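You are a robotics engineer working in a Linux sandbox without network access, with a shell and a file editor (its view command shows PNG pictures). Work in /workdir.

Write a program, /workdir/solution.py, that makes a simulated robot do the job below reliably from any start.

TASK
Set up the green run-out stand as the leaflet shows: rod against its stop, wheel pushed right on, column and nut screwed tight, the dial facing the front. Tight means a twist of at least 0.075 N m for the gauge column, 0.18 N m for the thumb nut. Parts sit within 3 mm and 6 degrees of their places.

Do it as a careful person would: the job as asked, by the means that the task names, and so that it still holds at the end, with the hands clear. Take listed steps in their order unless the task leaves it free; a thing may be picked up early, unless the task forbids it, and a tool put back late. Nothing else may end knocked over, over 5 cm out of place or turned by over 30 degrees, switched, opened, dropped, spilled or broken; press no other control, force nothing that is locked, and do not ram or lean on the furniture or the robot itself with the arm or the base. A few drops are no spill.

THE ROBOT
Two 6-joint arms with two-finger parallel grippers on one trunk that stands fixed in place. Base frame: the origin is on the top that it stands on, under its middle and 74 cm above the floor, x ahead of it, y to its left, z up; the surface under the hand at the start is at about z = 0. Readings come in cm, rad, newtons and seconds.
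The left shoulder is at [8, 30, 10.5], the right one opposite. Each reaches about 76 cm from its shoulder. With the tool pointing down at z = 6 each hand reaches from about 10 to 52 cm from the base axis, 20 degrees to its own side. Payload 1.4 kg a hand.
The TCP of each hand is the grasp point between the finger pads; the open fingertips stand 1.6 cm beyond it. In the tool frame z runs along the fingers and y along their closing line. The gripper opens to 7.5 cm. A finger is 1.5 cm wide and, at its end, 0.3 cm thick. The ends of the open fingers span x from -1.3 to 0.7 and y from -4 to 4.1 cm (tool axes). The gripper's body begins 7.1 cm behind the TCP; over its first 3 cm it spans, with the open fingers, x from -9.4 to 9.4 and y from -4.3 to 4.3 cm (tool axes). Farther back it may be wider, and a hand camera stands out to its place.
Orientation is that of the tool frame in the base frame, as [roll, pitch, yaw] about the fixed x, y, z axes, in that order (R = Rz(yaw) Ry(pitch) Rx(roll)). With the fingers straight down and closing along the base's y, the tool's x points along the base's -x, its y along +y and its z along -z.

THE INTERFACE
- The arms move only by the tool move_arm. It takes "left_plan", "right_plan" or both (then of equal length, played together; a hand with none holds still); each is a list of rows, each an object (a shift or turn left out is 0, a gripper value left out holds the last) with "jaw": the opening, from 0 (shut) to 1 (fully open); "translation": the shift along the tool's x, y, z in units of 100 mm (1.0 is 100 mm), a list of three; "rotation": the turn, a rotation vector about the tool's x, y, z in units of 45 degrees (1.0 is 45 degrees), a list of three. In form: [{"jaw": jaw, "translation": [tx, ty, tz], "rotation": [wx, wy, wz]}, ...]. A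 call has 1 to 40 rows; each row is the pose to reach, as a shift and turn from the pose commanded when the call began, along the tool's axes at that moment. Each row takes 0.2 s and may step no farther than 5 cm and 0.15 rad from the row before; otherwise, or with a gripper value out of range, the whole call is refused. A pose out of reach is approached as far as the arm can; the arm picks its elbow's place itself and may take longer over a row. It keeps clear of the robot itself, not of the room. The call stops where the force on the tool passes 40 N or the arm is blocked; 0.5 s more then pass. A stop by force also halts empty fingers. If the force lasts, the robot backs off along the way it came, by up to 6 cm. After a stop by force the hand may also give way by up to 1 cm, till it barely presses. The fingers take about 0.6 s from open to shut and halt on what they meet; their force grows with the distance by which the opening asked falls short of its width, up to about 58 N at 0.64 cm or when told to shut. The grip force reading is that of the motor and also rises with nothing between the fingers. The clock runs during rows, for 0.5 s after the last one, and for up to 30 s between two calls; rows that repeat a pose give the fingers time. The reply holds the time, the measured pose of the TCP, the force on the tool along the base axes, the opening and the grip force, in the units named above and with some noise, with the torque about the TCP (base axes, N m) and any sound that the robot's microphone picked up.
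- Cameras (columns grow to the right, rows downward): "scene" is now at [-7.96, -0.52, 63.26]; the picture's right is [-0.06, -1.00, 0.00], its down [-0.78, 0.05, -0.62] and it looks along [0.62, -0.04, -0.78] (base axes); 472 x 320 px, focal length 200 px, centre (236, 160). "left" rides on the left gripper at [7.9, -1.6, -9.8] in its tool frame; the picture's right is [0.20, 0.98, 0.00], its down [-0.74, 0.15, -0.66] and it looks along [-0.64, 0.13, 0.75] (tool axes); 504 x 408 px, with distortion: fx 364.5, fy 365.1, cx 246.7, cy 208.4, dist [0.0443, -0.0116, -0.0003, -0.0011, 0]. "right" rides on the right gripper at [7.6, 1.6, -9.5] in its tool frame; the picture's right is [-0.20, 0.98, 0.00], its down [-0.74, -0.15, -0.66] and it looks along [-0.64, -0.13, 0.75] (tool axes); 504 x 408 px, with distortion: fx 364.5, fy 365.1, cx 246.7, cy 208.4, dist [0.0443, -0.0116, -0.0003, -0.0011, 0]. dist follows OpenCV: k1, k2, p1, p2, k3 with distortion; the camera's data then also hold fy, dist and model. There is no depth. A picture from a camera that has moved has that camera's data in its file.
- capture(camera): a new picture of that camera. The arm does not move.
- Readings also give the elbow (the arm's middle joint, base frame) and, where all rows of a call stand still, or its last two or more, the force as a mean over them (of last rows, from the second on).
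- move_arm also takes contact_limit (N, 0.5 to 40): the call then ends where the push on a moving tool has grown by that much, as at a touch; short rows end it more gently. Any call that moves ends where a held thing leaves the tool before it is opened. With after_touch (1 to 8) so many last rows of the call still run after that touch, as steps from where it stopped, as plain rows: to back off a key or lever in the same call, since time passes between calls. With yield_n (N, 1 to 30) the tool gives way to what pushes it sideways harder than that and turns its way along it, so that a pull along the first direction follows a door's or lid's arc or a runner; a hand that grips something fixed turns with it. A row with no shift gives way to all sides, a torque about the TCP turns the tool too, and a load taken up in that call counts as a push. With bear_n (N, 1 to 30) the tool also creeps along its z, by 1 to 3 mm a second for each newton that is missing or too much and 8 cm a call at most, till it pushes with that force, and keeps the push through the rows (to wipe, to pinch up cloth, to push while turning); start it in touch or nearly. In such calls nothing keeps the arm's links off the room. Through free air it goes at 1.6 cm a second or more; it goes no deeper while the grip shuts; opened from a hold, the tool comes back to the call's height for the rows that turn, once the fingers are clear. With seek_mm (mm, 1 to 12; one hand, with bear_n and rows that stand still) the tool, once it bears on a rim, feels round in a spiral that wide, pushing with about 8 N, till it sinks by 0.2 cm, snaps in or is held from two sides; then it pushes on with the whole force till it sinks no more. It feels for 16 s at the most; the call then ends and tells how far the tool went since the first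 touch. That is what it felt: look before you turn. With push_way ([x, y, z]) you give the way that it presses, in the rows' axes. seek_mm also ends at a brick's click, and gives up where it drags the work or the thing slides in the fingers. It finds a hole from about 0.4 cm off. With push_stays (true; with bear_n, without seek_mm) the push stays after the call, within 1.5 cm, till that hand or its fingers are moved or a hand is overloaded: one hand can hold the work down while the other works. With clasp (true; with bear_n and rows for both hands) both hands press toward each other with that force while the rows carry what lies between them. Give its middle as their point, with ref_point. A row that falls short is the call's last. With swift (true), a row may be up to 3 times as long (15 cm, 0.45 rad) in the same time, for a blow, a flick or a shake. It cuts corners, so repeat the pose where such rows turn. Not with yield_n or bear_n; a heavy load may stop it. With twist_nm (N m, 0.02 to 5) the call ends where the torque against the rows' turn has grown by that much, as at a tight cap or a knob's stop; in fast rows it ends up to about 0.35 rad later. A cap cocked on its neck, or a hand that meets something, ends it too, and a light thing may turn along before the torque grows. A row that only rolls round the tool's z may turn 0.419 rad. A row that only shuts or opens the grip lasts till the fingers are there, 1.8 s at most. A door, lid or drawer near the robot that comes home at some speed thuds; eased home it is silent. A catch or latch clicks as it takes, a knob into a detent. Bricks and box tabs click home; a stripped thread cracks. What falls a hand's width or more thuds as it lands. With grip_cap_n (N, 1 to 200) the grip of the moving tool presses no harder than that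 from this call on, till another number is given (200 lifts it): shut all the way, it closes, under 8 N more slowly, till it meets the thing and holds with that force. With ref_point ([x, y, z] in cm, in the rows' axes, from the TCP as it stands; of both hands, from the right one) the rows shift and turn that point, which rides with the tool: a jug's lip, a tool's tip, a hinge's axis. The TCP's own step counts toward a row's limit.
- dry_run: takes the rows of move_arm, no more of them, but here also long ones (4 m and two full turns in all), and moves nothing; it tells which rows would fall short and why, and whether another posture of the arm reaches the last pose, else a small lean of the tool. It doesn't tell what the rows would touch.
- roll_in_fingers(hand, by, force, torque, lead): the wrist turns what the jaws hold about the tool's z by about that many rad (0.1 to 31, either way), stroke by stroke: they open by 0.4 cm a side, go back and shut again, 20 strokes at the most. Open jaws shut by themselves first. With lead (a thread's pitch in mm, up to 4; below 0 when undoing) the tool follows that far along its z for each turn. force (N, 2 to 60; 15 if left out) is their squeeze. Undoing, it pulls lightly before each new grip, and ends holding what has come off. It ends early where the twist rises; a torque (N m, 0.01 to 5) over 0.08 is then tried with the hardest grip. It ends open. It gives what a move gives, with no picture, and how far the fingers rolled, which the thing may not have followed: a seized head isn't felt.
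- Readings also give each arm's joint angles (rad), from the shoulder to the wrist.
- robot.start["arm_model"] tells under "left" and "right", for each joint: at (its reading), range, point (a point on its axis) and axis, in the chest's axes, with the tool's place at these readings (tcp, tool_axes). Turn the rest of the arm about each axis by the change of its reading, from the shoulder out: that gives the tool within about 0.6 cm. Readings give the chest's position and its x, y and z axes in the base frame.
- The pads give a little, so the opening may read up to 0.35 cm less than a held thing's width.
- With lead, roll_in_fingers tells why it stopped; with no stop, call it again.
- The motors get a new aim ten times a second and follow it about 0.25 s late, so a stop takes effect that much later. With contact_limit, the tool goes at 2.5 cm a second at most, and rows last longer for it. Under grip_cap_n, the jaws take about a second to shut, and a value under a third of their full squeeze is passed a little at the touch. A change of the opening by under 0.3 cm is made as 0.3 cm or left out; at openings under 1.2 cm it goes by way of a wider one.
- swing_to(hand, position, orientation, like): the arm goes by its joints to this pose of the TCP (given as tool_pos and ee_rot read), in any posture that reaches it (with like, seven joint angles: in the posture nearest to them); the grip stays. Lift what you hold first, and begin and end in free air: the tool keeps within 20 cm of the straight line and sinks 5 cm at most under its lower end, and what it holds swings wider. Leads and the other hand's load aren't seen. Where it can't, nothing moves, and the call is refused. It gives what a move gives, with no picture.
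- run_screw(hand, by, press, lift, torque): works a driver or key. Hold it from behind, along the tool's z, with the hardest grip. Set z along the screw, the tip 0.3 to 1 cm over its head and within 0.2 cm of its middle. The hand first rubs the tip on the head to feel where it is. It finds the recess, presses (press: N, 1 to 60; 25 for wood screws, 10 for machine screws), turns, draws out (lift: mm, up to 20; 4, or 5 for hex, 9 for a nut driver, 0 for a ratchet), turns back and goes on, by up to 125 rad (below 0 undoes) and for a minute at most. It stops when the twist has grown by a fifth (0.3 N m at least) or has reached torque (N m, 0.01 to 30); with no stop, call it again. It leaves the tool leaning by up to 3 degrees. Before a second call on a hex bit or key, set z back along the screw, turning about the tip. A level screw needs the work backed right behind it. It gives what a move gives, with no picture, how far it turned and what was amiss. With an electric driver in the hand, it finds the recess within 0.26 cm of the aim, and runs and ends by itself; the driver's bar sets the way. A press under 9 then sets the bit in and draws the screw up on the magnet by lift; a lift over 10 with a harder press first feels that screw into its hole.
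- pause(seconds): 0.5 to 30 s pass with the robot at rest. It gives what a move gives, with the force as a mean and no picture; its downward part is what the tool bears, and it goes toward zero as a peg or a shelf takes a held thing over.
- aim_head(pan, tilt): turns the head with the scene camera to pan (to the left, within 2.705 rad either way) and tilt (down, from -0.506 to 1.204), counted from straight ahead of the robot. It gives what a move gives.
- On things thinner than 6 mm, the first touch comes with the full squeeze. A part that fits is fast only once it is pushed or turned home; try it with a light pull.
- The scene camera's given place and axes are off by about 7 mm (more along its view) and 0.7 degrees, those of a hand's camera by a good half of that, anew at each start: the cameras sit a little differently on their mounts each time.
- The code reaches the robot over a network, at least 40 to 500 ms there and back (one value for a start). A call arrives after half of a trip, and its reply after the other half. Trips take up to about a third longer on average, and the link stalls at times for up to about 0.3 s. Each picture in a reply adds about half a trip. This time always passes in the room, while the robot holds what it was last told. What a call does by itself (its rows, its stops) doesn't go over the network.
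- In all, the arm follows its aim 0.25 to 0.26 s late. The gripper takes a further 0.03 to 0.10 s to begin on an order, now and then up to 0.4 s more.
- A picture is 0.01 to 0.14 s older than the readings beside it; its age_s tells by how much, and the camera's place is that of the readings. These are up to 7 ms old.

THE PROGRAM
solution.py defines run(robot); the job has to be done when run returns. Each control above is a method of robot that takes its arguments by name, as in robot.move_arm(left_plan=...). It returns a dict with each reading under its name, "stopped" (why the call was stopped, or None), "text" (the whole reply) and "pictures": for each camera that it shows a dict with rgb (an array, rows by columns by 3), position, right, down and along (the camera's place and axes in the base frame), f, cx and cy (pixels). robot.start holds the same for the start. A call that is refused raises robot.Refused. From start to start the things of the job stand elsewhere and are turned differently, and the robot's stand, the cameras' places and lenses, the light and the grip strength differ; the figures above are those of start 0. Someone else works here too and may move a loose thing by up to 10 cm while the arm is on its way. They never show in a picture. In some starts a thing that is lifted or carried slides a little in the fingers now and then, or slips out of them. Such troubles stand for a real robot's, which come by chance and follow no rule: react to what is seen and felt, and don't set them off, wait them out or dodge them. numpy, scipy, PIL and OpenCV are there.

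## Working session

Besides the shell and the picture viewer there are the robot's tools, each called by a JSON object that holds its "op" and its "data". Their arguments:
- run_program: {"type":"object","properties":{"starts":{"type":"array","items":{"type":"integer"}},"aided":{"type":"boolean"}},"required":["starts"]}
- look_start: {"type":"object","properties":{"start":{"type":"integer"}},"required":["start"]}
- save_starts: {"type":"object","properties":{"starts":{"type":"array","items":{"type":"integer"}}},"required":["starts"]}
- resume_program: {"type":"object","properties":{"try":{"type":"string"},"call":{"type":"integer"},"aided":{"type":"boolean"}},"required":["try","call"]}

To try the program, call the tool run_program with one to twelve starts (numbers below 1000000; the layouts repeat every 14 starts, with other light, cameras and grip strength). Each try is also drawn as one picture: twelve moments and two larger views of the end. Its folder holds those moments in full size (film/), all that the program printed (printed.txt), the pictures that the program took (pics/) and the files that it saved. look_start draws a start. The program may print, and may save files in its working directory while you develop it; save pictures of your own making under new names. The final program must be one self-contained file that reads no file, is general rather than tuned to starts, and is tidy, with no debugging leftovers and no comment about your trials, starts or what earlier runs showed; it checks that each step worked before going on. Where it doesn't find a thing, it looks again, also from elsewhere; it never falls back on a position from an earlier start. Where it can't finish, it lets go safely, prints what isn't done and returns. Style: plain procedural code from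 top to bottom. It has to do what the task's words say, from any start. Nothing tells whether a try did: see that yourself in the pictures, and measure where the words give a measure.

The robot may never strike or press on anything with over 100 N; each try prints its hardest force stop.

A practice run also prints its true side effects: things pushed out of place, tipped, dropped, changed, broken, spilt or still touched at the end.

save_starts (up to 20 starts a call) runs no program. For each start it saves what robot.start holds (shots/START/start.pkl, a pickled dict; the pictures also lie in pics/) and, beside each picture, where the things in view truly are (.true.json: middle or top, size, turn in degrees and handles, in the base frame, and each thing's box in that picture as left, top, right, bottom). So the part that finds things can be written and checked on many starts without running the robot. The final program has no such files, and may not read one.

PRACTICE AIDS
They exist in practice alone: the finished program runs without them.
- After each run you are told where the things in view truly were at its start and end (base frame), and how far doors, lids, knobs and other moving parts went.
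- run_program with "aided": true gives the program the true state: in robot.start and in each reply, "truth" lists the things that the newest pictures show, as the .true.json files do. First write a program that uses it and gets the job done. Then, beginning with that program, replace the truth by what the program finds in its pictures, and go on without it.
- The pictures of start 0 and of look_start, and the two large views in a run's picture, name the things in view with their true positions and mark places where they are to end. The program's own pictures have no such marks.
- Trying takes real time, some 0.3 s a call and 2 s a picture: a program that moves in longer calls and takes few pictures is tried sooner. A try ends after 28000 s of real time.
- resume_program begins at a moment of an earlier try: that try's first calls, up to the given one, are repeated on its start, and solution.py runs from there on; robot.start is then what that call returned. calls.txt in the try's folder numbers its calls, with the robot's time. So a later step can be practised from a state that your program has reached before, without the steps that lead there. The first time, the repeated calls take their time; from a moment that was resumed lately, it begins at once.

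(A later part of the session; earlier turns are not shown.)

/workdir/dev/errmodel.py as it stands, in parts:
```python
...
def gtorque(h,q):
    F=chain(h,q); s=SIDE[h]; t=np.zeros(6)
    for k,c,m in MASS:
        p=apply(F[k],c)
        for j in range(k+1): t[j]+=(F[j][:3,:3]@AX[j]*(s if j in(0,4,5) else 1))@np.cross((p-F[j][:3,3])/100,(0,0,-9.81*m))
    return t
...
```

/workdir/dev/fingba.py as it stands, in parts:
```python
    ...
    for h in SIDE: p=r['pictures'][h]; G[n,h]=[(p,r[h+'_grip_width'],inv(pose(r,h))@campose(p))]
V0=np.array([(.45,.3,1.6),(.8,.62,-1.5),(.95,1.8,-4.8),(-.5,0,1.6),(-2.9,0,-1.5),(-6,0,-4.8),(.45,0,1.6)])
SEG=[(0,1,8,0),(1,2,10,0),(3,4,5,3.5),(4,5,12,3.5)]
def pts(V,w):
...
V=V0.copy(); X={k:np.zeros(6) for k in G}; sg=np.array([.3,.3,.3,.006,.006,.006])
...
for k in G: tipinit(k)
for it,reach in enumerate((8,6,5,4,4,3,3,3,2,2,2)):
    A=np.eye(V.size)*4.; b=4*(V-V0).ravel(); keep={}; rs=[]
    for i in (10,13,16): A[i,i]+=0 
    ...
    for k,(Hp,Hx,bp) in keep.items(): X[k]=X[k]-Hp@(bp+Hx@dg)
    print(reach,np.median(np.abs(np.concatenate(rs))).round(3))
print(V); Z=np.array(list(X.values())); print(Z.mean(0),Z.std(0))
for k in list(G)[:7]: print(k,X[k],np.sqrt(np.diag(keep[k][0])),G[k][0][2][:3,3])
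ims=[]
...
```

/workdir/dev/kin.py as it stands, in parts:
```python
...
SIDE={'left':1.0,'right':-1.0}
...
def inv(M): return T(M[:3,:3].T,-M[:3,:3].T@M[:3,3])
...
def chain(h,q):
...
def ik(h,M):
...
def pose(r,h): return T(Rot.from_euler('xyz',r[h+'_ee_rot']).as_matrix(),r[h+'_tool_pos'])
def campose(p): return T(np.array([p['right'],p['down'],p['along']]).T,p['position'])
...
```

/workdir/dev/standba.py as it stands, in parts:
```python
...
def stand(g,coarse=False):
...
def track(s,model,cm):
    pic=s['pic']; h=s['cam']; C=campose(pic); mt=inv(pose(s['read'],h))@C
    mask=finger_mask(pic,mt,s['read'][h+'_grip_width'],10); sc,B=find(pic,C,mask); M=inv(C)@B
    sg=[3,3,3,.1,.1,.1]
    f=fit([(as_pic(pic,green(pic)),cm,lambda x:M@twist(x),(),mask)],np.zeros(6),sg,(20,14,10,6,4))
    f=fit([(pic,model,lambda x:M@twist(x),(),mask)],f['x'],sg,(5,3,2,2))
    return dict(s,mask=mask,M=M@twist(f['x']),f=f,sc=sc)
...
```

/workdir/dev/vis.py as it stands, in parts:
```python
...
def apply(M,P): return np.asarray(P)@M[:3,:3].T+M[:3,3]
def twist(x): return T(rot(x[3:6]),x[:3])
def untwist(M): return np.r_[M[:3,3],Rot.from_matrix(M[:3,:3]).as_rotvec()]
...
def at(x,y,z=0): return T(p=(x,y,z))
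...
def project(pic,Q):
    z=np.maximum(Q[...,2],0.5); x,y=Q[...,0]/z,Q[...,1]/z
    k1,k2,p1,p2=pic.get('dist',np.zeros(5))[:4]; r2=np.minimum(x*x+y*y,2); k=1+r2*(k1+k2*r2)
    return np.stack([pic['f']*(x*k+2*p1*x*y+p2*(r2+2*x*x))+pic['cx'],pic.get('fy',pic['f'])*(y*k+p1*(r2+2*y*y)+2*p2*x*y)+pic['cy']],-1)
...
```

View /workdir/tmp/b.png

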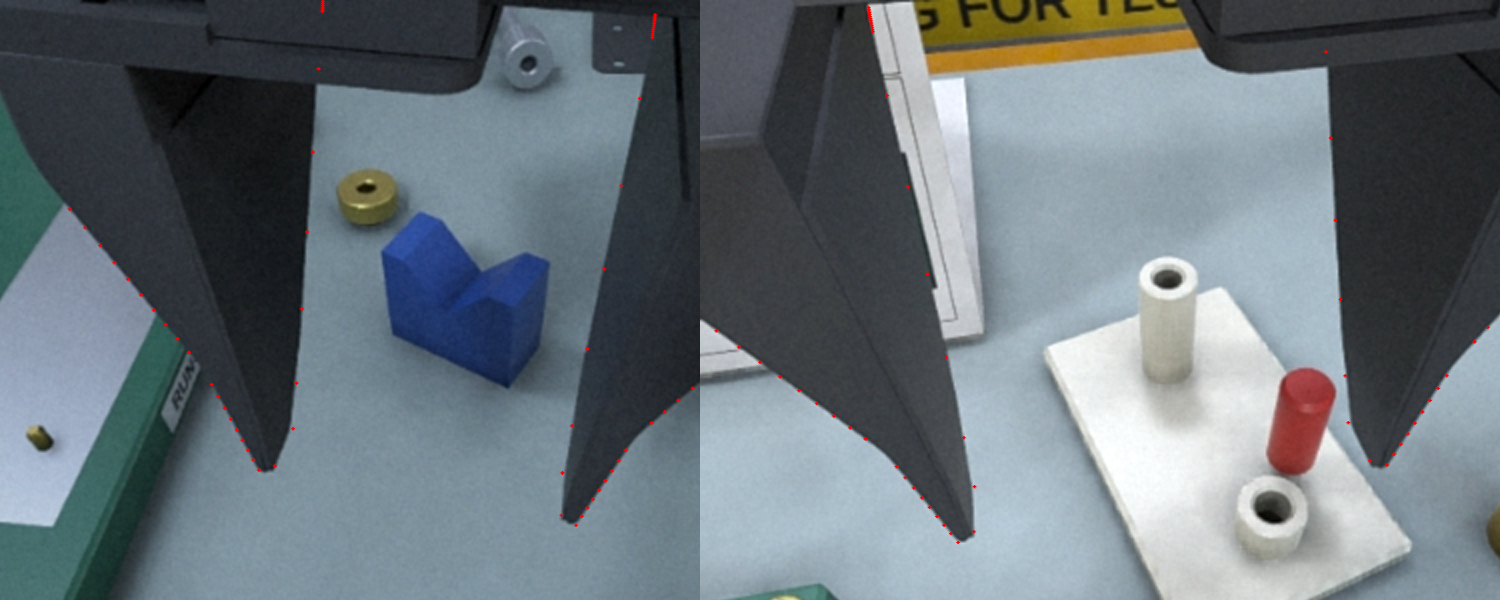

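```bash
cd /workdir/dev; export OMP_NUM_THREADS=1 OPENBLAS_NUM_THREADS=1; python - <<'E'
s=open('fingba.py').read()
s=s.replace("V0=np.array([(.45,.3,1.6),(.8,.62,-1.5),(.95,1.8,-4.8),(-.5,0,1.6),(-2.9,0,-1.5),(-6,0,-4.8),(.45,0,1.6)])","V0=np.array([(.6,.28,1.6),(.74,.69,-1.3),(.8,2.05,-4.7),(-.5,0,1.6),(-1.3,0,.4),(-4.6,0,-3.4),(.45,0,1.6)])")
s=s.replace("SEG=[(0,1,8,0),(1,2,10,0),(3,4,5,3.5),(4,5,12,3.5)]","SEG=[(0,1,8,0),(1,2,10,0),(3,4,4,3.5),(4,5,12,3.5),(0,6,2,0)]")
s=s.replace("A=np.eye(V.size)*4.; b=4*(V-V0).ravel()","pr=np.array([[4,4,1e4],[4,4,4],[4,4,1e4],[4,400,1e4],[4,400,25],[4,400,1e4],[25,400,1e4]]).ravel()*1.; A=np.diag(pr); b=pr*(V-V0).ravel()")
s=s.replace("(8,6,5,4,4,3,3,3,2,2,2)","(8,6,5,4,4,3,3,3,3,3,3,2,2,2,2,2,2,2,2,2)").replace("    print(reach,np.median","print(reach,np.median")
s=s.replace("for k in list(G)[:7]","for k in list(G)[:12]")
s+="\npickle.dump((V,X),open('/workdir/tmp/fing.pkl','wb'))\nim=cv2.imread('/workdir/tmp/a.png'); cv2.imwrite('/workdir/tmp/b.png',np.hstack([im[100:600,100:800],im[700:,1008+50:1008+850]]))\n"
open('fingba.py','w').write(s)
E
python fingba.py
```

```text
2 0.139
[[ 0.592  0.279  1.603]
 [ 0.61   0.763 -1.207]
 [ 0.644  2.191 -4.7  ]
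 [-0.442  0.013  1.6  ]
 [-1.754  0.013  0.163]
 [-4.943  0.224 -3.399]
 [ 0.51   0.001  1.597]]
[-0.022  0.001  0.    -0.     0.    -0.001] [0.241 0.201 0.309 0.004 0.005 0.005]
('005_start7', 'left') [-0.008 -0.018  0.447  0.005 -0.001 -0.006] [0.015 0.014 0.01  0.001 0.001 0.001] [ 7.947 -1.582 -9.879]
('005_start7', 'right') [ 0.42  -0.125  0.637 -0.005  0.002 -0.002] [0.014 0.014 0.011 0.001 0.001 0.001] [ 7.763  1.785 -9.754]
('006_start0', 'left') [-0.158  0.079 -0.201 -0.001  0.005 -0.002] [0.014 0.016 0.011 0.001 0.001 0.001] [ 7.954 -1.678 -9.83 ]
('006_start0', 'right') [ 0.406 -0.024  0.384 -0.008  0.012 -0.003] [0.029 0.031 0.03  0.003 0.002 0.001] [ 7.637  1.698 -9.406]
('006_start1', 'left') [-0.049 -0.107 -0.319 -0.008  0.001 -0.011] [0.016 0.016 0.011 0.001 0.001 0.001] [ 7.853 -1.686 -9.807]
('006_start1', 'right') [ 0.154 -0.098 -0.241  0.001 -0.006  0.001] [0.015 0.015 0.01  0.001 0.001 0.001] [ 7.95   1.544 -9.767]
('006_start6', 'left') [-0.384  0.062  0.525 -0.002  0.006 -0.005] [0.015 0.015 0.012 0.001 0.001 0.001] [ 7.865 -1.727 -9.84 ]
('006_start6', 'right') [ 0.118 -0.222  0.332 -0.001 -0.014 -0.002] [0.017 0.017 0.012 0.001 0.001 0.001] [ 8.037  1.64  -9.767]
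('006_start8', 'left') [ 0.007  0.125 -0.345 -0.002  0.005  0.008] [0.014 0.015 0.01  0.001 0.001 0.001] [ 7.866 -1.74  -9.855]
('006_start8', 'right') [ 0.057  0.114  0.088 -0.    -0.002 -0.006] [0.015 0.015 0.011 0.001 0.001 0.001] [ 8.014  1.658 -9.763]
('006_start11', 'left') [-0.281 -0.186 -0.058  0.001 -0.004  0.007] [0.016 0.014 0.01  0.001 0.001 0.001] [ 7.791 -1.654 -9.845]
('006_start11', 'right') [ 0.12  -0.285 -0.449  0.004  0.001  0.003] [0.027 0.035 0.027 0.003 0.002 0.002] [ 7.883  1.51  -9.772]
```

View /workdir/tmp/b.png

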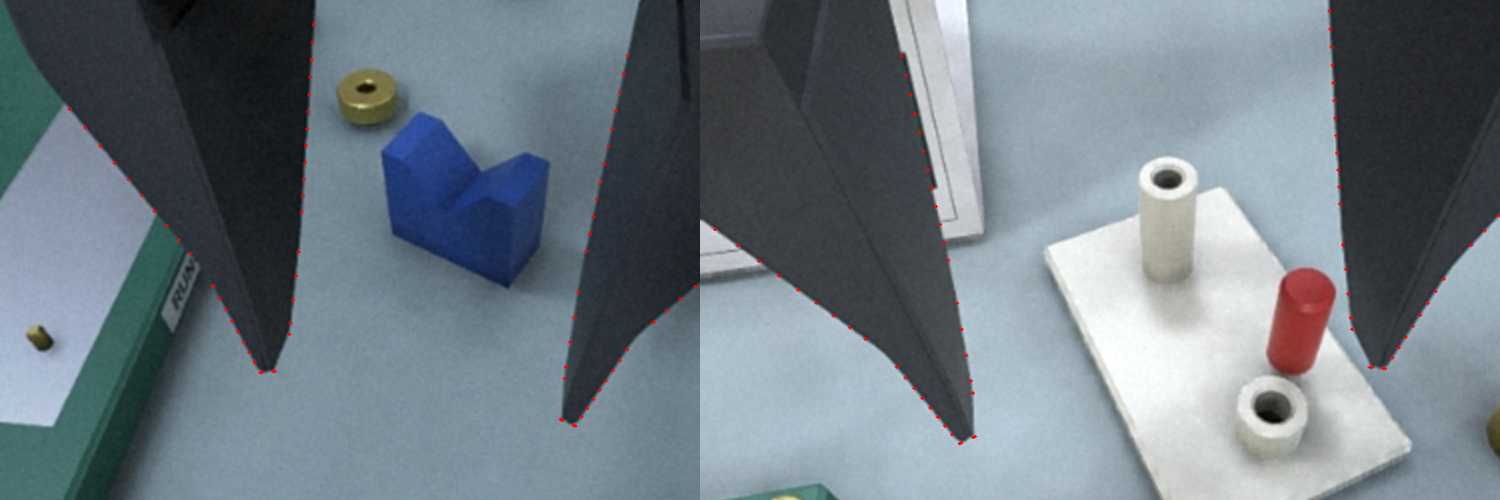

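```bash
cd /workdir/dev; export OMP_NUM_THREADS=1 OPENBLAS_NUM_THREADS=1; cat > trackall.py <<'E'
from standba import *
V0,g=pickle.load(open('/workdir/tmp/stand.pkl','rb')); del V0; print({k:round(float(v),3) for k,v in g.items()})
model=stand(g); cm=stand(g,True); FV,X=pickle.load(open('/workdir/tmp/fing.pkl','rb')); D={}
for run in ('006_start0','006_start1','006_start6','006_start8','006_start11'):
    S=pickle.load(open(f'/workdir/runs/{run}/shots.pkl','rb')); q=[]
    for s in S:
        if s['tag']=='cal':
            v=track(s,model,cm); h=s['cam']; mt=inv(pose(s['read'],h))@campose(s['pic']); mt[:3,:3]=Rot.from_matrix(mt[:3,:3]).as_matrix()
            R=campose(s['pic'])@inv(mt); R[:3,:3]=Rot.from_matrix(R[:3,:3]).as_matrix()
            q.append(round(v['f']['good']/v['f']['total'],2))
            D.setdefault((run,h),[]).append(dict(M=v['M'],H=v['f']['H'],q=q[-1],read=pose(s['read'],h),cam=campose(s['pic']),mt=mt,x=X[run,h],j=q6(s['read'],h),cmd=s['cmd'][h],ft=np.r_[s['read'][h+'_ft_force'],s['read'][h+'_torque']]))
            for k in ('gx','gy','hsv'): s['pic'].pop(k,0)
    print(run,q)
pickle.dump(D,open('/workdir/tmp/cal.pkl','wb'))
E
python trackall.py; sed -n 1,200p errmodel.py | head -24
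```

```text
{'x0': -4.995, 'x1': 13.004, 'y0': -16.5, 'y1': 16.5, 'c': 0.206, 'z0': -0.036, 'px': 3.392, 'py': 9.994, 'pz': 2.21, 'dx': 1.7, 'dy': 7.0, 'dr': 0.288, 'dh': 0.917, 'dc': 0.12, 'by': 13.346, 'br': 1.018, 'bh': 1.532, 'bb': 0.5, 'sx': 7.001, 'sr': 0.358, 'sh': 1.22, 'gx': 11.601, 'gr': 0.29, 'gh': 9.087, 'wx0': -3.89, 'wx1': 11.915, 'wy': 15.4, 'wr': 0.733, 'wz': 2.249}
006_start0 [0.93, 0.88, 0.92, 0.9, 0.9, 0.55, 0.9, 0.91, 0.9, 0.86, 0.89, 0.84, 0.49, 0.89, 0.93, 0.29, 0.9, 0.91, 0.89, 0.92, 0.9, 0.92, 0.92, 0.91, 0.88, 0.9, 0.9, 0.23, 0.92, 0.9, 0.93, 0.89, 0.93, 0.92, 0.35, 0.5]
006_start1 [0.86, 0.9, 0.88, 0.91, 0.91, 0.89, 0.89, 0.46, 0.92, 0.9, 0.91, 0.86, 0.88, 0.87, 0.86, 0.94, 0.91, 0.9, 0.92, 0.92, 0.93, 0.9, 0.93, 0.93, 0.92, 0.93, 0.9, 0.96, 0.87, 0.93, 0.88, 0.9, 0.81, 0.91, 0.85, 0.91]
006_start6 [0.92, 0.9, 0.9, 0.89, 0.92, 0.88, 0.92, 0.92, 0.9, 0.87, 0.91, 0.9, 0.89, 0.89, 0.91, 0.91, 0.89, 0.9, 0.93, 0.89, 0.88, 0.91, 0.94, 0.93, 0.9, 0.93, 0.92, 0.9, 0.93, 0.95, 0.88, 0.9, 0.88, 0.51, 0.89, 0.9]
006_start8 [0.93, 0.91, 0.88, 0.93, 0.89, 0.93, 0.92, 0.92, 0.86, 0.91, 0.92, 0.91, 0.88, 0.89, 0.88, 0.91, 0.88, 0.96, 0.9, 0.94, 0.89, 0.9, 0.91, 0.85, 0.87, 0.92, 0.87, 0.9, 0.94, 0.93, 0.9, 0.89, 0.89, 0.88, 0.89, 0.86]
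006_start11 [0.86, 0.91, 0.9, 0.93, 0.9, 0.33, 0.88, 0.9, 0.52, 0.92, 0.6, 0.86, 0.91, 0.87, 0.9, 0.94, 0.9, 0.91, 0.87, 0.16, 0.85, 0.84, 0.51, 0.46, 0.8, 0.89, 0.86, 0.85, 0.9, 0.89, 0.9, 0.88, 0.84, 0.9, 0.91, 0.26]
from vis import *; import pickle
from scipy.optimize import least_squares
np.set_printoptions(precision=3,suppress=True,linewidth=170)
V,g=pickle.load(open('/workdir/tmp/stand.pkl','rb'))
MASS=[(1,(0,0,13),1.5),(2,(-5,0,13),1.0),(3,(3,0,4),.45),(4,(0,0,2),.4),(5,(0,0,8),.65)]
AX=np.array([(0,0,-1),(0,1,0),(0,1,0),(0,1,0),(-1,0,0),(0,0,-1.)])
def gtorque(h,q):
    F=chain(h,q); s=SIDE[h]; t=np.zeros(6)
    for k,c,m in MASS:
        p=apply(F[k],c)
        for j in range(k+1): t[j]+=(F[j][:3,:3]@AX[j]*(s if j in(0,4,5) else 1))@np.cross((p-F[j][:3,3])/100,(0,0,-9.81*m))
    return t
for run in ('004_start0','004_start6'):
    W=[v for v in V if v['run']==run]; mt={}
    for v in W:
        h=v['cam']
        if h not in mt: m=inv(pose(v['read'],h))@campose(v['pic']); m[:3,:3]=Rot.from_matrix(m[:3,:3]).as_matrix(); mt[h]=m
        v['q']=ik(h,campose(v['pic'])@inv(mt[h])); v['t']=gtorque(h,v['q'])
    for a,b in zip(W,W[1:]): b['dir']=np.sign(b['q']-a['q'])
    W[0]['dir']=0*W[0]['q']; W=[v for v in W if v['f']['good']/v['f']['total']>.6]
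    B0=campose(W[0]['pic'])@W[0]['M']; B0=T(rz(np.arctan2(B0[1,0],B0[0,0])),(B0[0,3],B0[1,3],0))
    def res(x):
        B=B0@twist(np.r_[x[:2],x[3],0,0,x[2]]); r=[]
        for v in W:
```

```bash
cd /workdir/dev; export OMP_NUM_THREADS=1 OPENBLAS_NUM_THREADS=1; cat > err3.py <<'E'
from vis import *; import pickle,sys
from scipy.optimize import least_squares
np.set_printoptions(precision=3,suppress=True,linewidth=190)
exec('MASS'+open('errmodel.py').read().split('MASS',1)[1].split('for run in')[0])
D=pickle.load(open('/workdir/tmp/cal.pkl','rb'))
for (run,h),W in D.items():
    for v in W:
        R=v['cam']@inv(v['mt']); R[:3,:3]=Rot.from_matrix(R[:3,:3]).as_matrix(); v['R']=v['read']; v['qq']=ik(h,v['read']); v['t']=gtorque(h,v['qq']); v['true']=inv(v['M'])@twist(v['x'])@inv(v['mt'])
    W[0]['dir']=np.zeros(6)
    for a,b in zip(W,W[1:]): b['dir']=np.sign(b['qq']-a['qq'])
    W[:]=[v for v in W if v['q']>.78]
if __name__=='__main__':
  for run,B in (('006_start0',at(29.99,-3.54)),('006_start6',at(30,-3.51))):
    for h in SIDE:
        print(run,h)
        for v in D[run,h][:9]:
            A=B@v['true']; print(v['qq'].round(2),'dp',(A[:3,3]-v['R'][:3,3]).round(2),'dw',Rot.from_matrix(A[:3,:3]@v['R'][:3,:3].T).as_rotvec(),'dq',ik(h,A)-v['qq'])
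E
python err3.py
```

```text
006_start0 left
[ 1.16 -0.05  1.55  1.31  2.04 -1.7 ] dp [-0.78 -1.04  0.73] dw [-0.047 -0.056  0.033] dq [ 0.061  0.006 -0.004 -0.025  0.065  0.087]
[ 0.91 -0.24  2.05  0.86  1.64 -1.06] dp [-0.46 -0.89  0.61] dw [-0.028 -0.055  0.041] dq [ 0.064 -0.018  0.014 -0.042  0.075  0.079]
[0.52 0.02 1.68 1.17 0.95 0.98] dp [-0.22 -0.84 -0.31] dw [ 0.018 -0.05   0.033] dq [ 0.046 -0.041  0.041 -0.076  0.063  0.077]
[0.69 0.36 1.33 1.28 1.18 1.52] dp [-0.07 -1.02 -0.27] dw [ 0.014 -0.055  0.034] dq [ 0.041 -0.025  0.033 -0.065  0.06   0.069]
[ 0.68  0.23  1.51  1.26  1.21 -0.1 ] dp [-0.21 -0.99 -0.24] dw [ 0.01  -0.063  0.033] dq [ 0.048 -0.033  0.04  -0.073  0.062  0.075]
[0.84 0.13 1.5  1.29 1.38 0.45] dp [-0.24 -1.19 -0.18] dw [-0.003 -0.064  0.037] dq [ 0.054 -0.022  0.027 -0.062  0.068  0.079]
[1.16 0.31 1.24 1.35 1.74 1.83] dp [-0.39 -1.59  0.1 ] dw [-0.026 -0.057  0.037] dq [ 0.052  0.013 -0.01  -0.034  0.065  0.076]
[ 0.47  0.27  1.39  1.45  1.18 -1.36] dp [-0.04 -0.51 -0.01] dw [ 0.02  -0.058  0.03 ] dq [ 0.037 -0.043  0.052 -0.076  0.049  0.068]
[ 0.34 -0.28  1.95  1.04  1.18 -1.96] dp [-0.17 -0.28  0.54] dw [ 0.007 -0.048  0.039] dq [ 0.045 -0.046  0.032 -0.053  0.059  0.07 ]
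006_start0 right
[ 0.94 -0.06  1.6   1.34  1.89 -1.75] dp [ 1.01 -1.79 -0.51] dw [-0.09   0.079  0.04 ] dq [-0.08   0.046 -0.052  0.09  -0.032 -0.121]
[ 0.48 -0.13  1.87  1.16  1.12  0.45] dp [-0.19 -0.86  0.41] dw [-0.019  0.054  0.036] dq [-0.029  0.048 -0.059  0.099 -0.02  -0.069]
[ 0.87 -0.08  1.68  1.16  1.54  1.92] dp [ 0.46 -0.79 -0.7 ] dw [-0.082  0.045  0.042] dq [-0.03   0.075 -0.082  0.101 -0.005 -0.075]
[0.38 0.21 1.37 1.41 1.01 1.92] dp [ 1.09 -0.33  0.35] dw [-0.019  0.056  0.032] dq [-0.024  0.119 -0.175  0.15  -0.009 -0.065]
[ 0.48 -0.18  1.75  1.3   1.43 -1.62] dp [ 0.22 -1.54 -0.47] dw [-0.029  0.085  0.045] dq [-0.076  0.064 -0.058  0.101 -0.036 -0.117]
[0.76 0.31 1.35 1.44 1.44 0.87] dp [ 0.23 -0.97  0.48] dw [-0.045  0.06   0.035] dq [-0.025  0.066 -0.099  0.116 -0.008 -0.06 ]
[ 0.6  -0.13  1.82  1.22  1.43 -1.03] dp [-0.06 -1.71 -0.21] dw [-0.036  0.075  0.047] dq [-0.064  0.042 -0.038  0.096 -0.03  -0.109]
[ 0.67 -0.05  1.7   1.32  1.43 -0.37] dp [-0.18 -1.67  0.24] dw [-0.038  0.071  0.04 ] dq [-0.05   0.036 -0.041  0.098 -0.023 -0.089]
[ 0.79 -0.23  1.95  1.09  1.49  0.25] dp [-0.23 -1.62 -0.24] dw [-0.056  0.058  0.044] dq [-0.043  0.031 -0.024  0.082 -0.025 -0.084]
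006_start6 left
[ 1.17 -0.09  1.59  1.31  2.05 -1.69] dp [-0.66  0.21 -0.23] dw [-0.053 -0.017  0.071] dq [ 0.031 -0.016  0.033 -0.02   0.03   0.111]
[ 0.9  -0.28  2.08  0.87  1.64 -1.07] dp [-0.65  0.09 -0.21] dw [-0.033 -0.002  0.075] dq [ 0.026 -0.025  0.03  -0.024  0.031  0.098]
[ 0.5  -0.01  1.72  1.18  0.94  0.96] dp [-0.01 -0.21 -0.14] dw [0.017 0.021 0.066] dq [ 0.01  -0.024  0.028 -0.03   0.025  0.089]
[0.68 0.31 1.39 1.26 1.18 1.5 ] dp [ 0.3  -0.13 -0.29] dw [0.019 0.007 0.08 ] dq [ 0.007 -0.017  0.029 -0.028  0.026  0.09 ]
[ 0.67  0.18  1.57  1.25  1.22 -0.11] dp [-0.36 -0.28 -0.17] dw [ 0.015 -0.004  0.081] dq [ 0.016 -0.024  0.034 -0.036  0.029  0.099]
[ 1.4   0.24  1.51  1.45  2.16 -0.21] dp [-0.82 -0.28 -0.82] dw [-0.057 -0.043  0.068] dq [ 0.029  0.     0.033 -0.028  0.028  0.12 ]
[0.84 0.09 1.55 1.29 1.38 0.45] dp [-0.27 -0.46 -0.25] dw [ 0.004 -0.01   0.083] dq [ 0.022 -0.019  0.03  -0.032  0.034  0.101]
[1.16 0.26 1.29 1.34 1.75 1.84] dp [-0.   -0.51 -0.36] dw [-0.016 -0.015  0.084] dq [ 0.022 -0.003  0.023 -0.021  0.033  0.104]
[ 0.45  0.23  1.44  1.44  1.18 -1.37] dp [-0.4   0.22 -0.08] dw [ 0.016 -0.     0.08 ] dq [ 0.006 -0.029  0.038 -0.037  0.018  0.092]
006_start6 right
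[ 0.28 -0.14  1.83  1.33  0.88  0.54] dp [-0.4   0.35 -0.79] dw [-0.053 -0.074  0.029] dq [ 0.058 -0.04   0.03  -0.057  0.077  0.022]
[ 0.6  -0.15  1.81  1.26  1.39 -0.77] dp [0.27 0.43 0.18] dw [-0.035 -0.083  0.022] dq [ 0.061 -0.025  0.021 -0.044  0.084  0.019]
[ 1.22 -0.32  2.18  0.92  2.08 -0.8 ] dp [-0.2  1.   1. ] dw [-0.005 -0.084  0.015] dq [ 0.07   0.016 -0.011 -0.012  0.095  0.026]
[ 0.95 -0.05  1.67  1.36  1.68 -0.13] dp [0.07 0.85 0.23] dw [-0.018 -0.085  0.03 ] dq [ 0.068 -0.003  0.003 -0.028  0.086  0.023]
[0.92 0.21 1.43 1.33 1.59 1.68] dp [-0.32  1.06 -0.08] dw [-0.022 -0.077  0.032] dq [ 0.059  0.007 -0.01  -0.023  0.079  0.013]
[ 0.54 -0.08  1.69  1.29  1.43 -1.65] dp [0.24 0.63 0.57] dw [-0.036 -0.075  0.026] dq [ 0.055 -0.021  0.015 -0.04   0.075  0.009]
[0.5  0.12 1.62 1.33 1.12 0.14] dp [-0.12  0.43 -0.56] dw [-0.042 -0.079  0.036] dq [ 0.056 -0.028  0.027 -0.052  0.078  0.014]
[ 0.49 -0.31  2.14  0.82  1.07  1.43] dp [-0.17  0.67 -0.28] dw [-0.04  -0.074  0.004] dq [ 0.065 -0.025  0.013 -0.041  0.093  0.02 ]
[ 1.18 -0.42  2.14  1.    2.09 -1.37] dp [-0.3   1.02  1.19] dw [-0.005 -0.083  0.013] dq [ 0.075  0.015 -0.011 -0.012  0.099  0.029]
```

```bash
cd /workdir/dev; export OMP_NUM_THREADS=1 OPENBLAS_NUM_THREADS=1; cat > err4.py <<'E'
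from err3 import *
def linfit(run,blocks,show=()):
    """blocks: name -> sigma; stand pose shared"""
    W=[(h,v) for h in SIDE for v in D[run,h]]
    B=W[0][1]['R']@inv(W[0][1]['true']); B=T(rz(np.arctan2(B[1,0],B[0,0])),(B[0,3],B[1,3],0))
    size={k:len(s) for k,s in blocks.items()}; sg=np.concatenate(list(blocks.values())); n=len(sg)
    def un(y):
        o={}; i=0
        for k,m in size.items(): o[k]=y[i:i+m]; i+=m
        return o
    def pred(h,v,p):
        g=lambda k,m=6: p.get(k,np.zeros(m)); q=v['qq']+g('dq')+g('sag')*v['t']+g('dir')*v['dir']+g('gain')*(v['qq']-[.7,0,1.6,1.2,1.5,0])+g('fr')*np.tanh(v['t']/.1)
        A=fk(h,q)
        if 'dq2' in p: A[:3,3]=fk(h,v['qq']+p['dq2'])[:3,3]
        if 'link' in p:
            F=chain(h,q)
            for k in range(1,5): A=F[k]@twist(p['link'][6*k-6:6*k])@inv(F[k])@A
        if 'post' in p: A[:3,3]+=p['post']
        c=at(6,30*SIDE[h],10.5)
        return c@twist(g('base'))@inv(c)@A@twist(g('tool'))
    def res(x):
        Bx=B@twist(np.r_[x[:2]*5,0,0,0,x[2]*.1]); P={h:un(x[3+i*n:3+i*n+n]*sg) for i,h in enumerate(SIDE)}
        return np.array([untwist(inv(pred(h,v,P[h]))@Bx@v['true']) for h,v in W]),P,Bx
    f=least_squares(lambda x:np.r_[(res(x)[0]/[.03,.03,.03,.001,.001,.001]).ravel(),x],np.zeros(3+2*n),max_nfev=5); r,P,Bx=res(f.x)
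    print(' ',run[4:],'rms',(np.sqrt((r**2).mean(0))*[10,10,10,57,57,57]).round(2),'cost',round(2*f.cost),'B',Bx[:2,3].round(2),round(np.degrees(np.arctan2(Bx[1,0],Bx[0,0])),2))
    for h in SIDE:
        if show: print('      ',h[0],*[f'{k} {P[h][k]}' for k in show])
A=np.array
RUNS=('006_start0','006_start6','006_start8')
if __name__=='__main__':
  dq=A([.05]*6); tool=A([.05]*3+[.002]*3); toolt=A([1.]*3+[.002]*3); base=A([1.]*3+[.02]*3)
  for name,b,show in (('dq',dict(dq=dq,tool=tool),()),('dq base',dict(dq=dq,tool=tool,base=base),('dq','base')),('dq toolt',dict(dq=dq,tool=toolt),('dq','tool')),('dq base toolt',dict(dq=dq,tool=toolt,base=base),('dq','base','tool')),('dq dq2',dict(dq=dq,dq2=dq,tool=tool),('dq','dq2'))):
    print(name)
    for run in RUNS: linfit(run,b,show)
E
python err4.py
```

```text
dq
  start0 rms [1.27 1.3  1.25 0.15 0.2  0.17] cost 2637 B [29.91 -4.51] -2.86
  start6 rms [1.11 1.05 1.12 0.15 0.21 0.18] cost 2538 B [31.03 -3.75] 0.21
  start8 rms [0.88 0.95 0.93 0.14 0.16 0.15] cost 1813 B [30.    0.59] -1.41
dq base
  start0 rms [1.02 1.02 0.52 0.08 0.1  0.1 ] cost 1198 B [29.58 -3.9 ] -1.85
       l dq [ 0.033  0.006  0.    -0.052  0.037  0.035] base [-0.536  0.086 -0.001  0.006 -0.012 -0.005]
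       r dq [-0.04   0.023  0.009  0.069 -0.032 -0.049] base [ 0.515  0.02   0.57  -0.008 -0.018 -0.006]
  start6 rms [0.53 0.37 0.36 0.09 0.09 0.13] cost 614 B [30.58 -3.9 ] 0.06
       l dq [ 0.002  0.009  0.01  -0.028  0.006  0.089] base [ 0.183 -0.066 -0.113  0.006 -0.02  -0.   ]
       r dq [ 0.017  0.007 -0.003 -0.034  0.063 -0.023] base [-0.224  0.124 -0.059  0.001 -0.01   0.003]
  start8 rms [0.54 0.57 0.31 0.11 0.1  0.14] cost 793 B [29.66  0.76] -1.06
       l dq [ 0.012  0.003  0.007 -0.022 -0.012  0.045] base [-0.153 -0.021 -0.004  0.008 -0.008 -0.002]
       r dq [-0.013  0.004  0.014  0.033  0.014 -0.035] base [ 0.177  0.088 -0.106 -0.005 -0.01  -0.002]
dq toolt
  start0 rms [1.02 0.96 1.21 0.15 0.2  0.17] cost 2038 B [29.83 -4.76] -3.1
       l dq [ 0.06   0.019 -0.03  -0.039  0.047  0.032] tool [-0.05  -0.049  0.254 -0.005 -0.004 -0.   ]
       r dq [-0.069  0.017 -0.002  0.077 -0.016 -0.057] tool [ 0.562  0.469 -0.46  -0.005 -0.008 -0.   ]
  start6 rms [1.11 1.07 1.12 0.15 0.21 0.18] cost 2501 B [31.05 -3.73] 0.23
       l dq [-0.005  0.012 -0.006 -0.023  0.018  0.078] tool [-0.078 -0.125  0.128 -0.006 -0.004 -0.   ]
       r dq [ 0.023  0.011 -0.021 -0.027  0.067 -0.026] tool [ 0.079  0.03   0.239  0.006  0.001 -0.   ]
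  start8 rms [0.89 0.96 0.93 0.14 0.16 0.15] cost 1800 B [30.    0.59] -1.41
       l dq [ 0.019  0.011 -0.008 -0.016 -0.004  0.04 ] tool [-0.051 -0.104  0.064 -0.006 -0.004 -0.   ]
       r dq [-0.022  0.008  0.002  0.037  0.022 -0.039] tool [ 0.084  0.042  0.083  0.003 -0.005 -0.   ]
dq base toolt
  start0 rms [0.42 0.33 0.31 0.07 0.09 0.1 ] cost 379 B [29.26 -4.16] -2.25
       l dq [ 0.038  0.005 -0.001 -0.05   0.037  0.034] base [-0.603 -0.066 -0.1    0.006 -0.012 -0.006] tool [ 0.027 -0.016 -0.076 -0.003 -0.004 -0.   ]
       r dq [-0.043  0.012 -0.008  0.098 -0.034 -0.048] base [ 0.595  0.182 -0.902 -0.011 -0.021 -0.007] tool [ 0.633  0.499 -0.862 -0.005 -0.009 -0.   ]
  start6 rms [0.53 0.36 0.37 0.09 0.09 0.13] cost 602 B [30.57 -3.89] 0.07
       l dq [ 0.002  0.009  0.01  -0.028  0.006  0.088] base [ 0.184 -0.081 -0.153  0.006 -0.02  -0.   ] tool [-0.032 -0.09  -0.111 -0.003 -0.004 -0.   ]
       r dq [ 0.017  0.007 -0.002 -0.034  0.063 -0.023] base [-0.225  0.139 -0.074  0.001 -0.01   0.003] tool [ 0.114  0.005 -0.028  0.006 -0.    -0.   ]
  start8 rms [0.53 0.56 0.32 0.11 0.1  0.14] cost 769 B [29.63  0.76] -1.06
       l dq [ 0.012  0.002  0.008 -0.022 -0.012  0.045] base [-0.153 -0.052 -0.06   0.008 -0.008 -0.002] tool [-0.011 -0.1   -0.165 -0.005 -0.004 -0.   ]
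       r dq [-0.013  0.003  0.015  0.034  0.014 -0.035] base [ 0.178  0.119 -0.169 -0.005 -0.01  -0.002] tool [ 0.128  0.023 -0.157  0.002 -0.005 -0.   ]
dq dq2
  start0 rms [0.87 0.84 1.02 0.11 0.18 0.16] cost 1619 B [29.6  -4.44] -2.97
       l dq [ 0.051 -0.016 -0.016 -0.016  0.047  0.025] dq2 [ 0.058  0.012 -0.012 -0.043  0.04   0.034]
       r dq [-0.075  0.031  0.031  0.031 -0.016 -0.065] dq2 [-0.062  0.008 -0.002  0.075 -0.027  0.037]
  start6 rms [0.64 0.49 1.   0.13 0.17 0.16] cost 1439 B [30.7 -3.8] 0.26
       l dq [-0.012 -0.005 -0.005 -0.005  0.019  0.072] dq2 [-0.001  0.01   0.002 -0.025  0.004  0.099]
       r dq [ 0.019 -0.012 -0.012 -0.012  0.067 -0.03 ] dq2 [ 0.028  0.005 -0.007 -0.032  0.062 -0.02 ]
  start8 rms [0.61 0.59 0.84 0.11 0.13 0.15] cost 1179 B [29.7  0.6] -1.38
       l dq [ 0.013 -0.004 -0.004 -0.004 -0.004  0.036] dq2 [ 0.023  0.004  0.005 -0.022 -0.011  0.063]
       r dq [-0.026  0.016  0.016  0.016  0.022 -0.044] dq2 [-0.018  0.007  0.008  0.038  0.013 -0.029]
```

```bash
cd /workdir/dev; export OMP_NUM_THREADS=1 OPENBLAS_NUM_THREADS=1; cat > err5.py <<'E'
from err4 import *
dq=A([.05]*6); tool=A([.1]*3+[.004]*3); toolt=A([1.]*3+[.004]*3); base=A([1.]*3+[.02]*3); bt=A([1.]*3+[1e-5]*3)
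for name,b,show in (('sag',dict(dq=dq,tool=toolt,base=bt,sag=A([1e-6,.01,.01,.02,.03,.03])),('sag','base','tool')),('sag dir fr',dict(dq=dq,tool=toolt,base=bt,sag=A([1e-6,.01,.01,.02,.03,.03]),dir=A([.003]*6),fr=A([.003]*6)),('dir','fr')),('sag gain',dict(dq=dq,tool=toolt,base=bt,sag=A([1e-6,.01,.01,.02,.03,.03]),gain=A([.01]*6)),('gain',)),('link',dict(dq=dq,tool=toolt,base=bt,sag=A([1e-6,.01,.01,.02,.03,.03]),link=A(([.3]*3+[.005]*3)*4)),())):
    print(name)
    for run in RUNS: linfit(run,b,show)
E
python err5.py
```

```text
sag
  start0 rms [0.76 0.67 1.02 0.09 0.18 0.16] cost 1321 B [29.76 -4.2 ] -1.91
       l sag [-0.     0.001  0.007 -0.001 -0.003 -0.   ] base [-0.669 -0.465 -0.447  0.    -0.    -0.   ] tool [ 0.03   0.005 -0.073 -0.005 -0.004 -0.   ]
       r sag [ 0.     0.    -0.007  0.013 -0.006  0.   ] base [ 0.64   0.583  0.36  -0.    -0.    -0.   ] tool [ 0.601  0.473 -0.843 -0.003 -0.008 -0.   ]
  start6 rms [0.86 1.03 1.03 0.11 0.14 0.16] cost 1738 B [30.81 -3.91] -0.21
       l sag [-0.     0.    -0.001  0.004 -0.009  0.   ] base [ 0.155 -0.402 -0.286  0.    -0.     0.   ] tool [-0.007 -0.111 -0.209 -0.006 -0.004 -0.   ]
       r sag [ 0.     0.     0.001  0.    -0.01   0.   ] base [-0.206  0.46  -0.196 -0.    -0.     0.   ] tool [ 0.124  0.012 -0.206  0.007 -0.001 -0.   ]
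  start8 rms [0.73 0.84 0.78 0.11 0.14 0.15] cost 1327 B [29.88  0.82] -1.0
       l sag [ 0.     0.    -0.002  0.006  0.001 -0.   ] base [-0.164 -0.284 -0.019  0.    -0.    -0.   ] tool [-0.014 -0.112 -0.165 -0.006 -0.003 -0.   ]
       r sag [-0.     0.001  0.007  0.001 -0.002  0.   ] base [ 0.179  0.348  0.011 -0.    -0.    -0.   ] tool [ 0.118  0.012 -0.086  0.004 -0.005 -0.   ]
sag dir fr
  start0 rms [0.68 0.68 0.98 0.09 0.16 0.14] cost 1154 B [29.75 -4.15] -1.85
       l dir [-0.    -0.001 -0.002 -0.001 -0.001 -0.001] fr [ 0.     0.    -0.     0.     0.003  0.   ]
       r dir [-0.002 -0.     0.001  0.001 -0.001  0.001] fr [ 0.    -0.     0.     0.002  0.006  0.   ]
  start6 rms [0.79 0.92 1.   0.11 0.13 0.14] cost 1504 B [30.78 -3.9 ] -0.21
       l dir [-0.001 -0.    -0.002 -0.001  0.001 -0.001] fr [-0.     0.    -0.     0.003  0.002 -0.   ]
       r dir [ 0.     0.001 -0.    -0.     0.001  0.001] fr [-0.    -0.    -0.     0.    -0.001  0.   ]
  start8 rms [0.68 0.81 0.77 0.11 0.13 0.13] cost 1203 B [29.9   0.82] -1.0
       l dir [-0.001 -0.     0.     0.    -0.    -0.001] fr [-0.     0.     0.     0.002  0.003  0.   ]
       r dir [-0.001  0.001  0.     0.    -0.001 -0.   ] fr [-0.     0.    -0.     0.002  0.001  0.   ]
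sag gain
  start0 rms [0.72 0.67 0.91 0.09 0.14 0.16] cost 1146 B [29.79 -3.9 ] -1.61
       l gain [ 0.002 -0.008 -0.015 -0.008  0.017 -0.   ]
       r gain [-0.003  0.006  0.021  0.017  0.03  -0.   ]
  start6 rms [0.84 1.   1.02 0.1  0.13 0.14] cost 1607 B [30.75 -4.  ] -0.29
       l gain [-0.001  0.    -0.003  0.008  0.024 -0.001]
       r gain [ 0.003 -0.004 -0.009 -0.006  0.01   0.001]
  start8 rms [0.74 0.82 0.77 0.11 0.14 0.14] cost 1285 B [29.88  0.86] -0.95
       l gain [-0.002 -0.006 -0.006  0.003 -0.002 -0.   ]
       r gain [-0.     0.006  0.     0.006  0.011 -0.   ]
link
  start0 rms [0.48 0.35 0.55 0.08 0.09 0.1 ] cost 496 B [29.67 -3.88] -1.66
  start6 rms [0.55 0.38 0.6  0.09 0.07 0.12] cost 619 B [30.56 -4.1 ] -0.29
  start8 rms [0.54 0.6  0.48 0.1  0.1  0.13] cost 757 B [29.75  0.77] -1.04
```

```bash
cd /workdir; cat > tmp/crop.py <<'E'
import sys; sys.path.insert(0,'/workdir/dev')
from vis import *; import pickle
# crop.py name half scale cols run:idx...
name=sys.argv[1]; half=int(sys.argv[2]); sc=float(sys.argv[3]); cols=int(sys.argv[4]); ims=[]
for a in sys.argv[5:]:
    run,ix=a.split(':'); S=[s for s in pickle.load(open(f'/workdir/runs/{run}/shots.pkl','rb')) if s['tag']==name]
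    for i in map(int,ix.split(',')):
        if i>=len(S): continue
        s=S[i]; t=[t for t in s['truth'] if t['name']==name][0]; u,v=project(s['pic'],apply(inv(campose(s['pic'])),t['centre']))
        im=cv2.getRectSubPix(s['pic']['rgb'],(2*half,2*half),(round(u)+.5,round(v)+.5))[::-1,::-1,::-1]
        ims.append(cv2.resize(im,None,fx=sc,fy=sc,interpolation=cv2.INTER_CUBIC))
while len(ims)%cols: ims.append(ims[0]*0)
cv2.imwrite('/workdir/tmp/a.png',np.vstack([np.hstack(ims[i:i+cols]) for i in range(0,len(ims),cols)]))
E
python tmp/crop.py 'gauge column' 130 1.7 4 006_start0:0,1 006_start1:0,2 006_start6:0,3 006_start11:0,1
```

```text
(no output)
```

View /workdir/tmp/a.png

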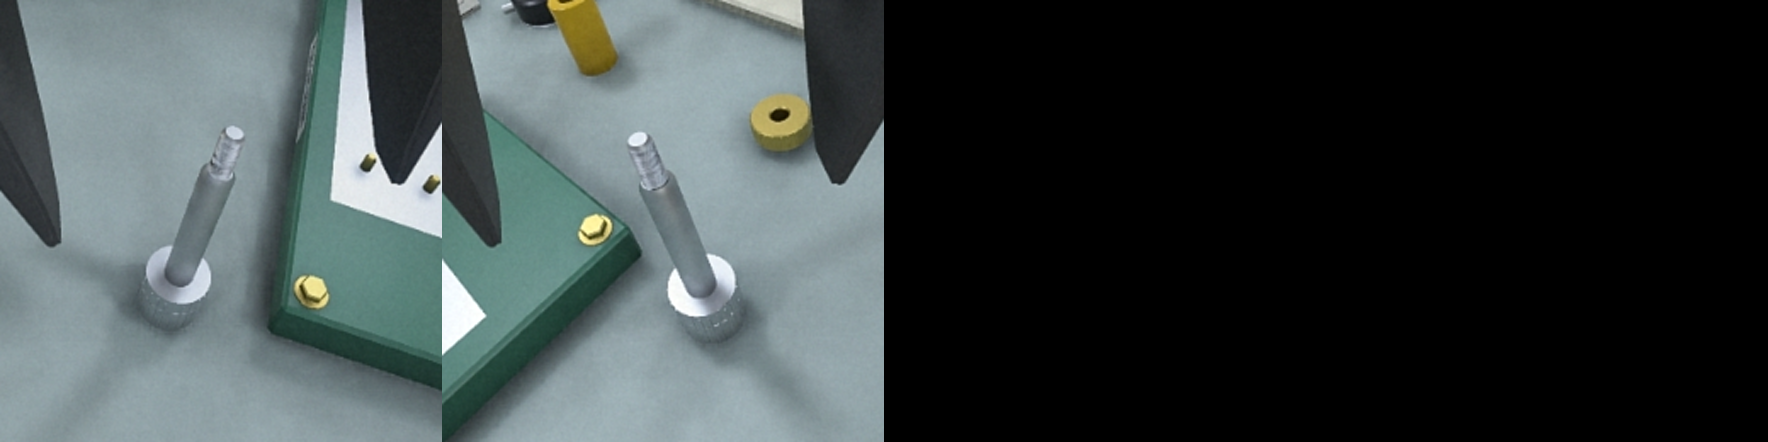

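```bash
cd /workdir; python tmp/crop.py 'dial gauge' 115 1.8 4 006_start0:0,1,4 006_start1:0,1,2 006_start8:0,1,2 006_start11:0,5,6
```

```text
(no output)
```

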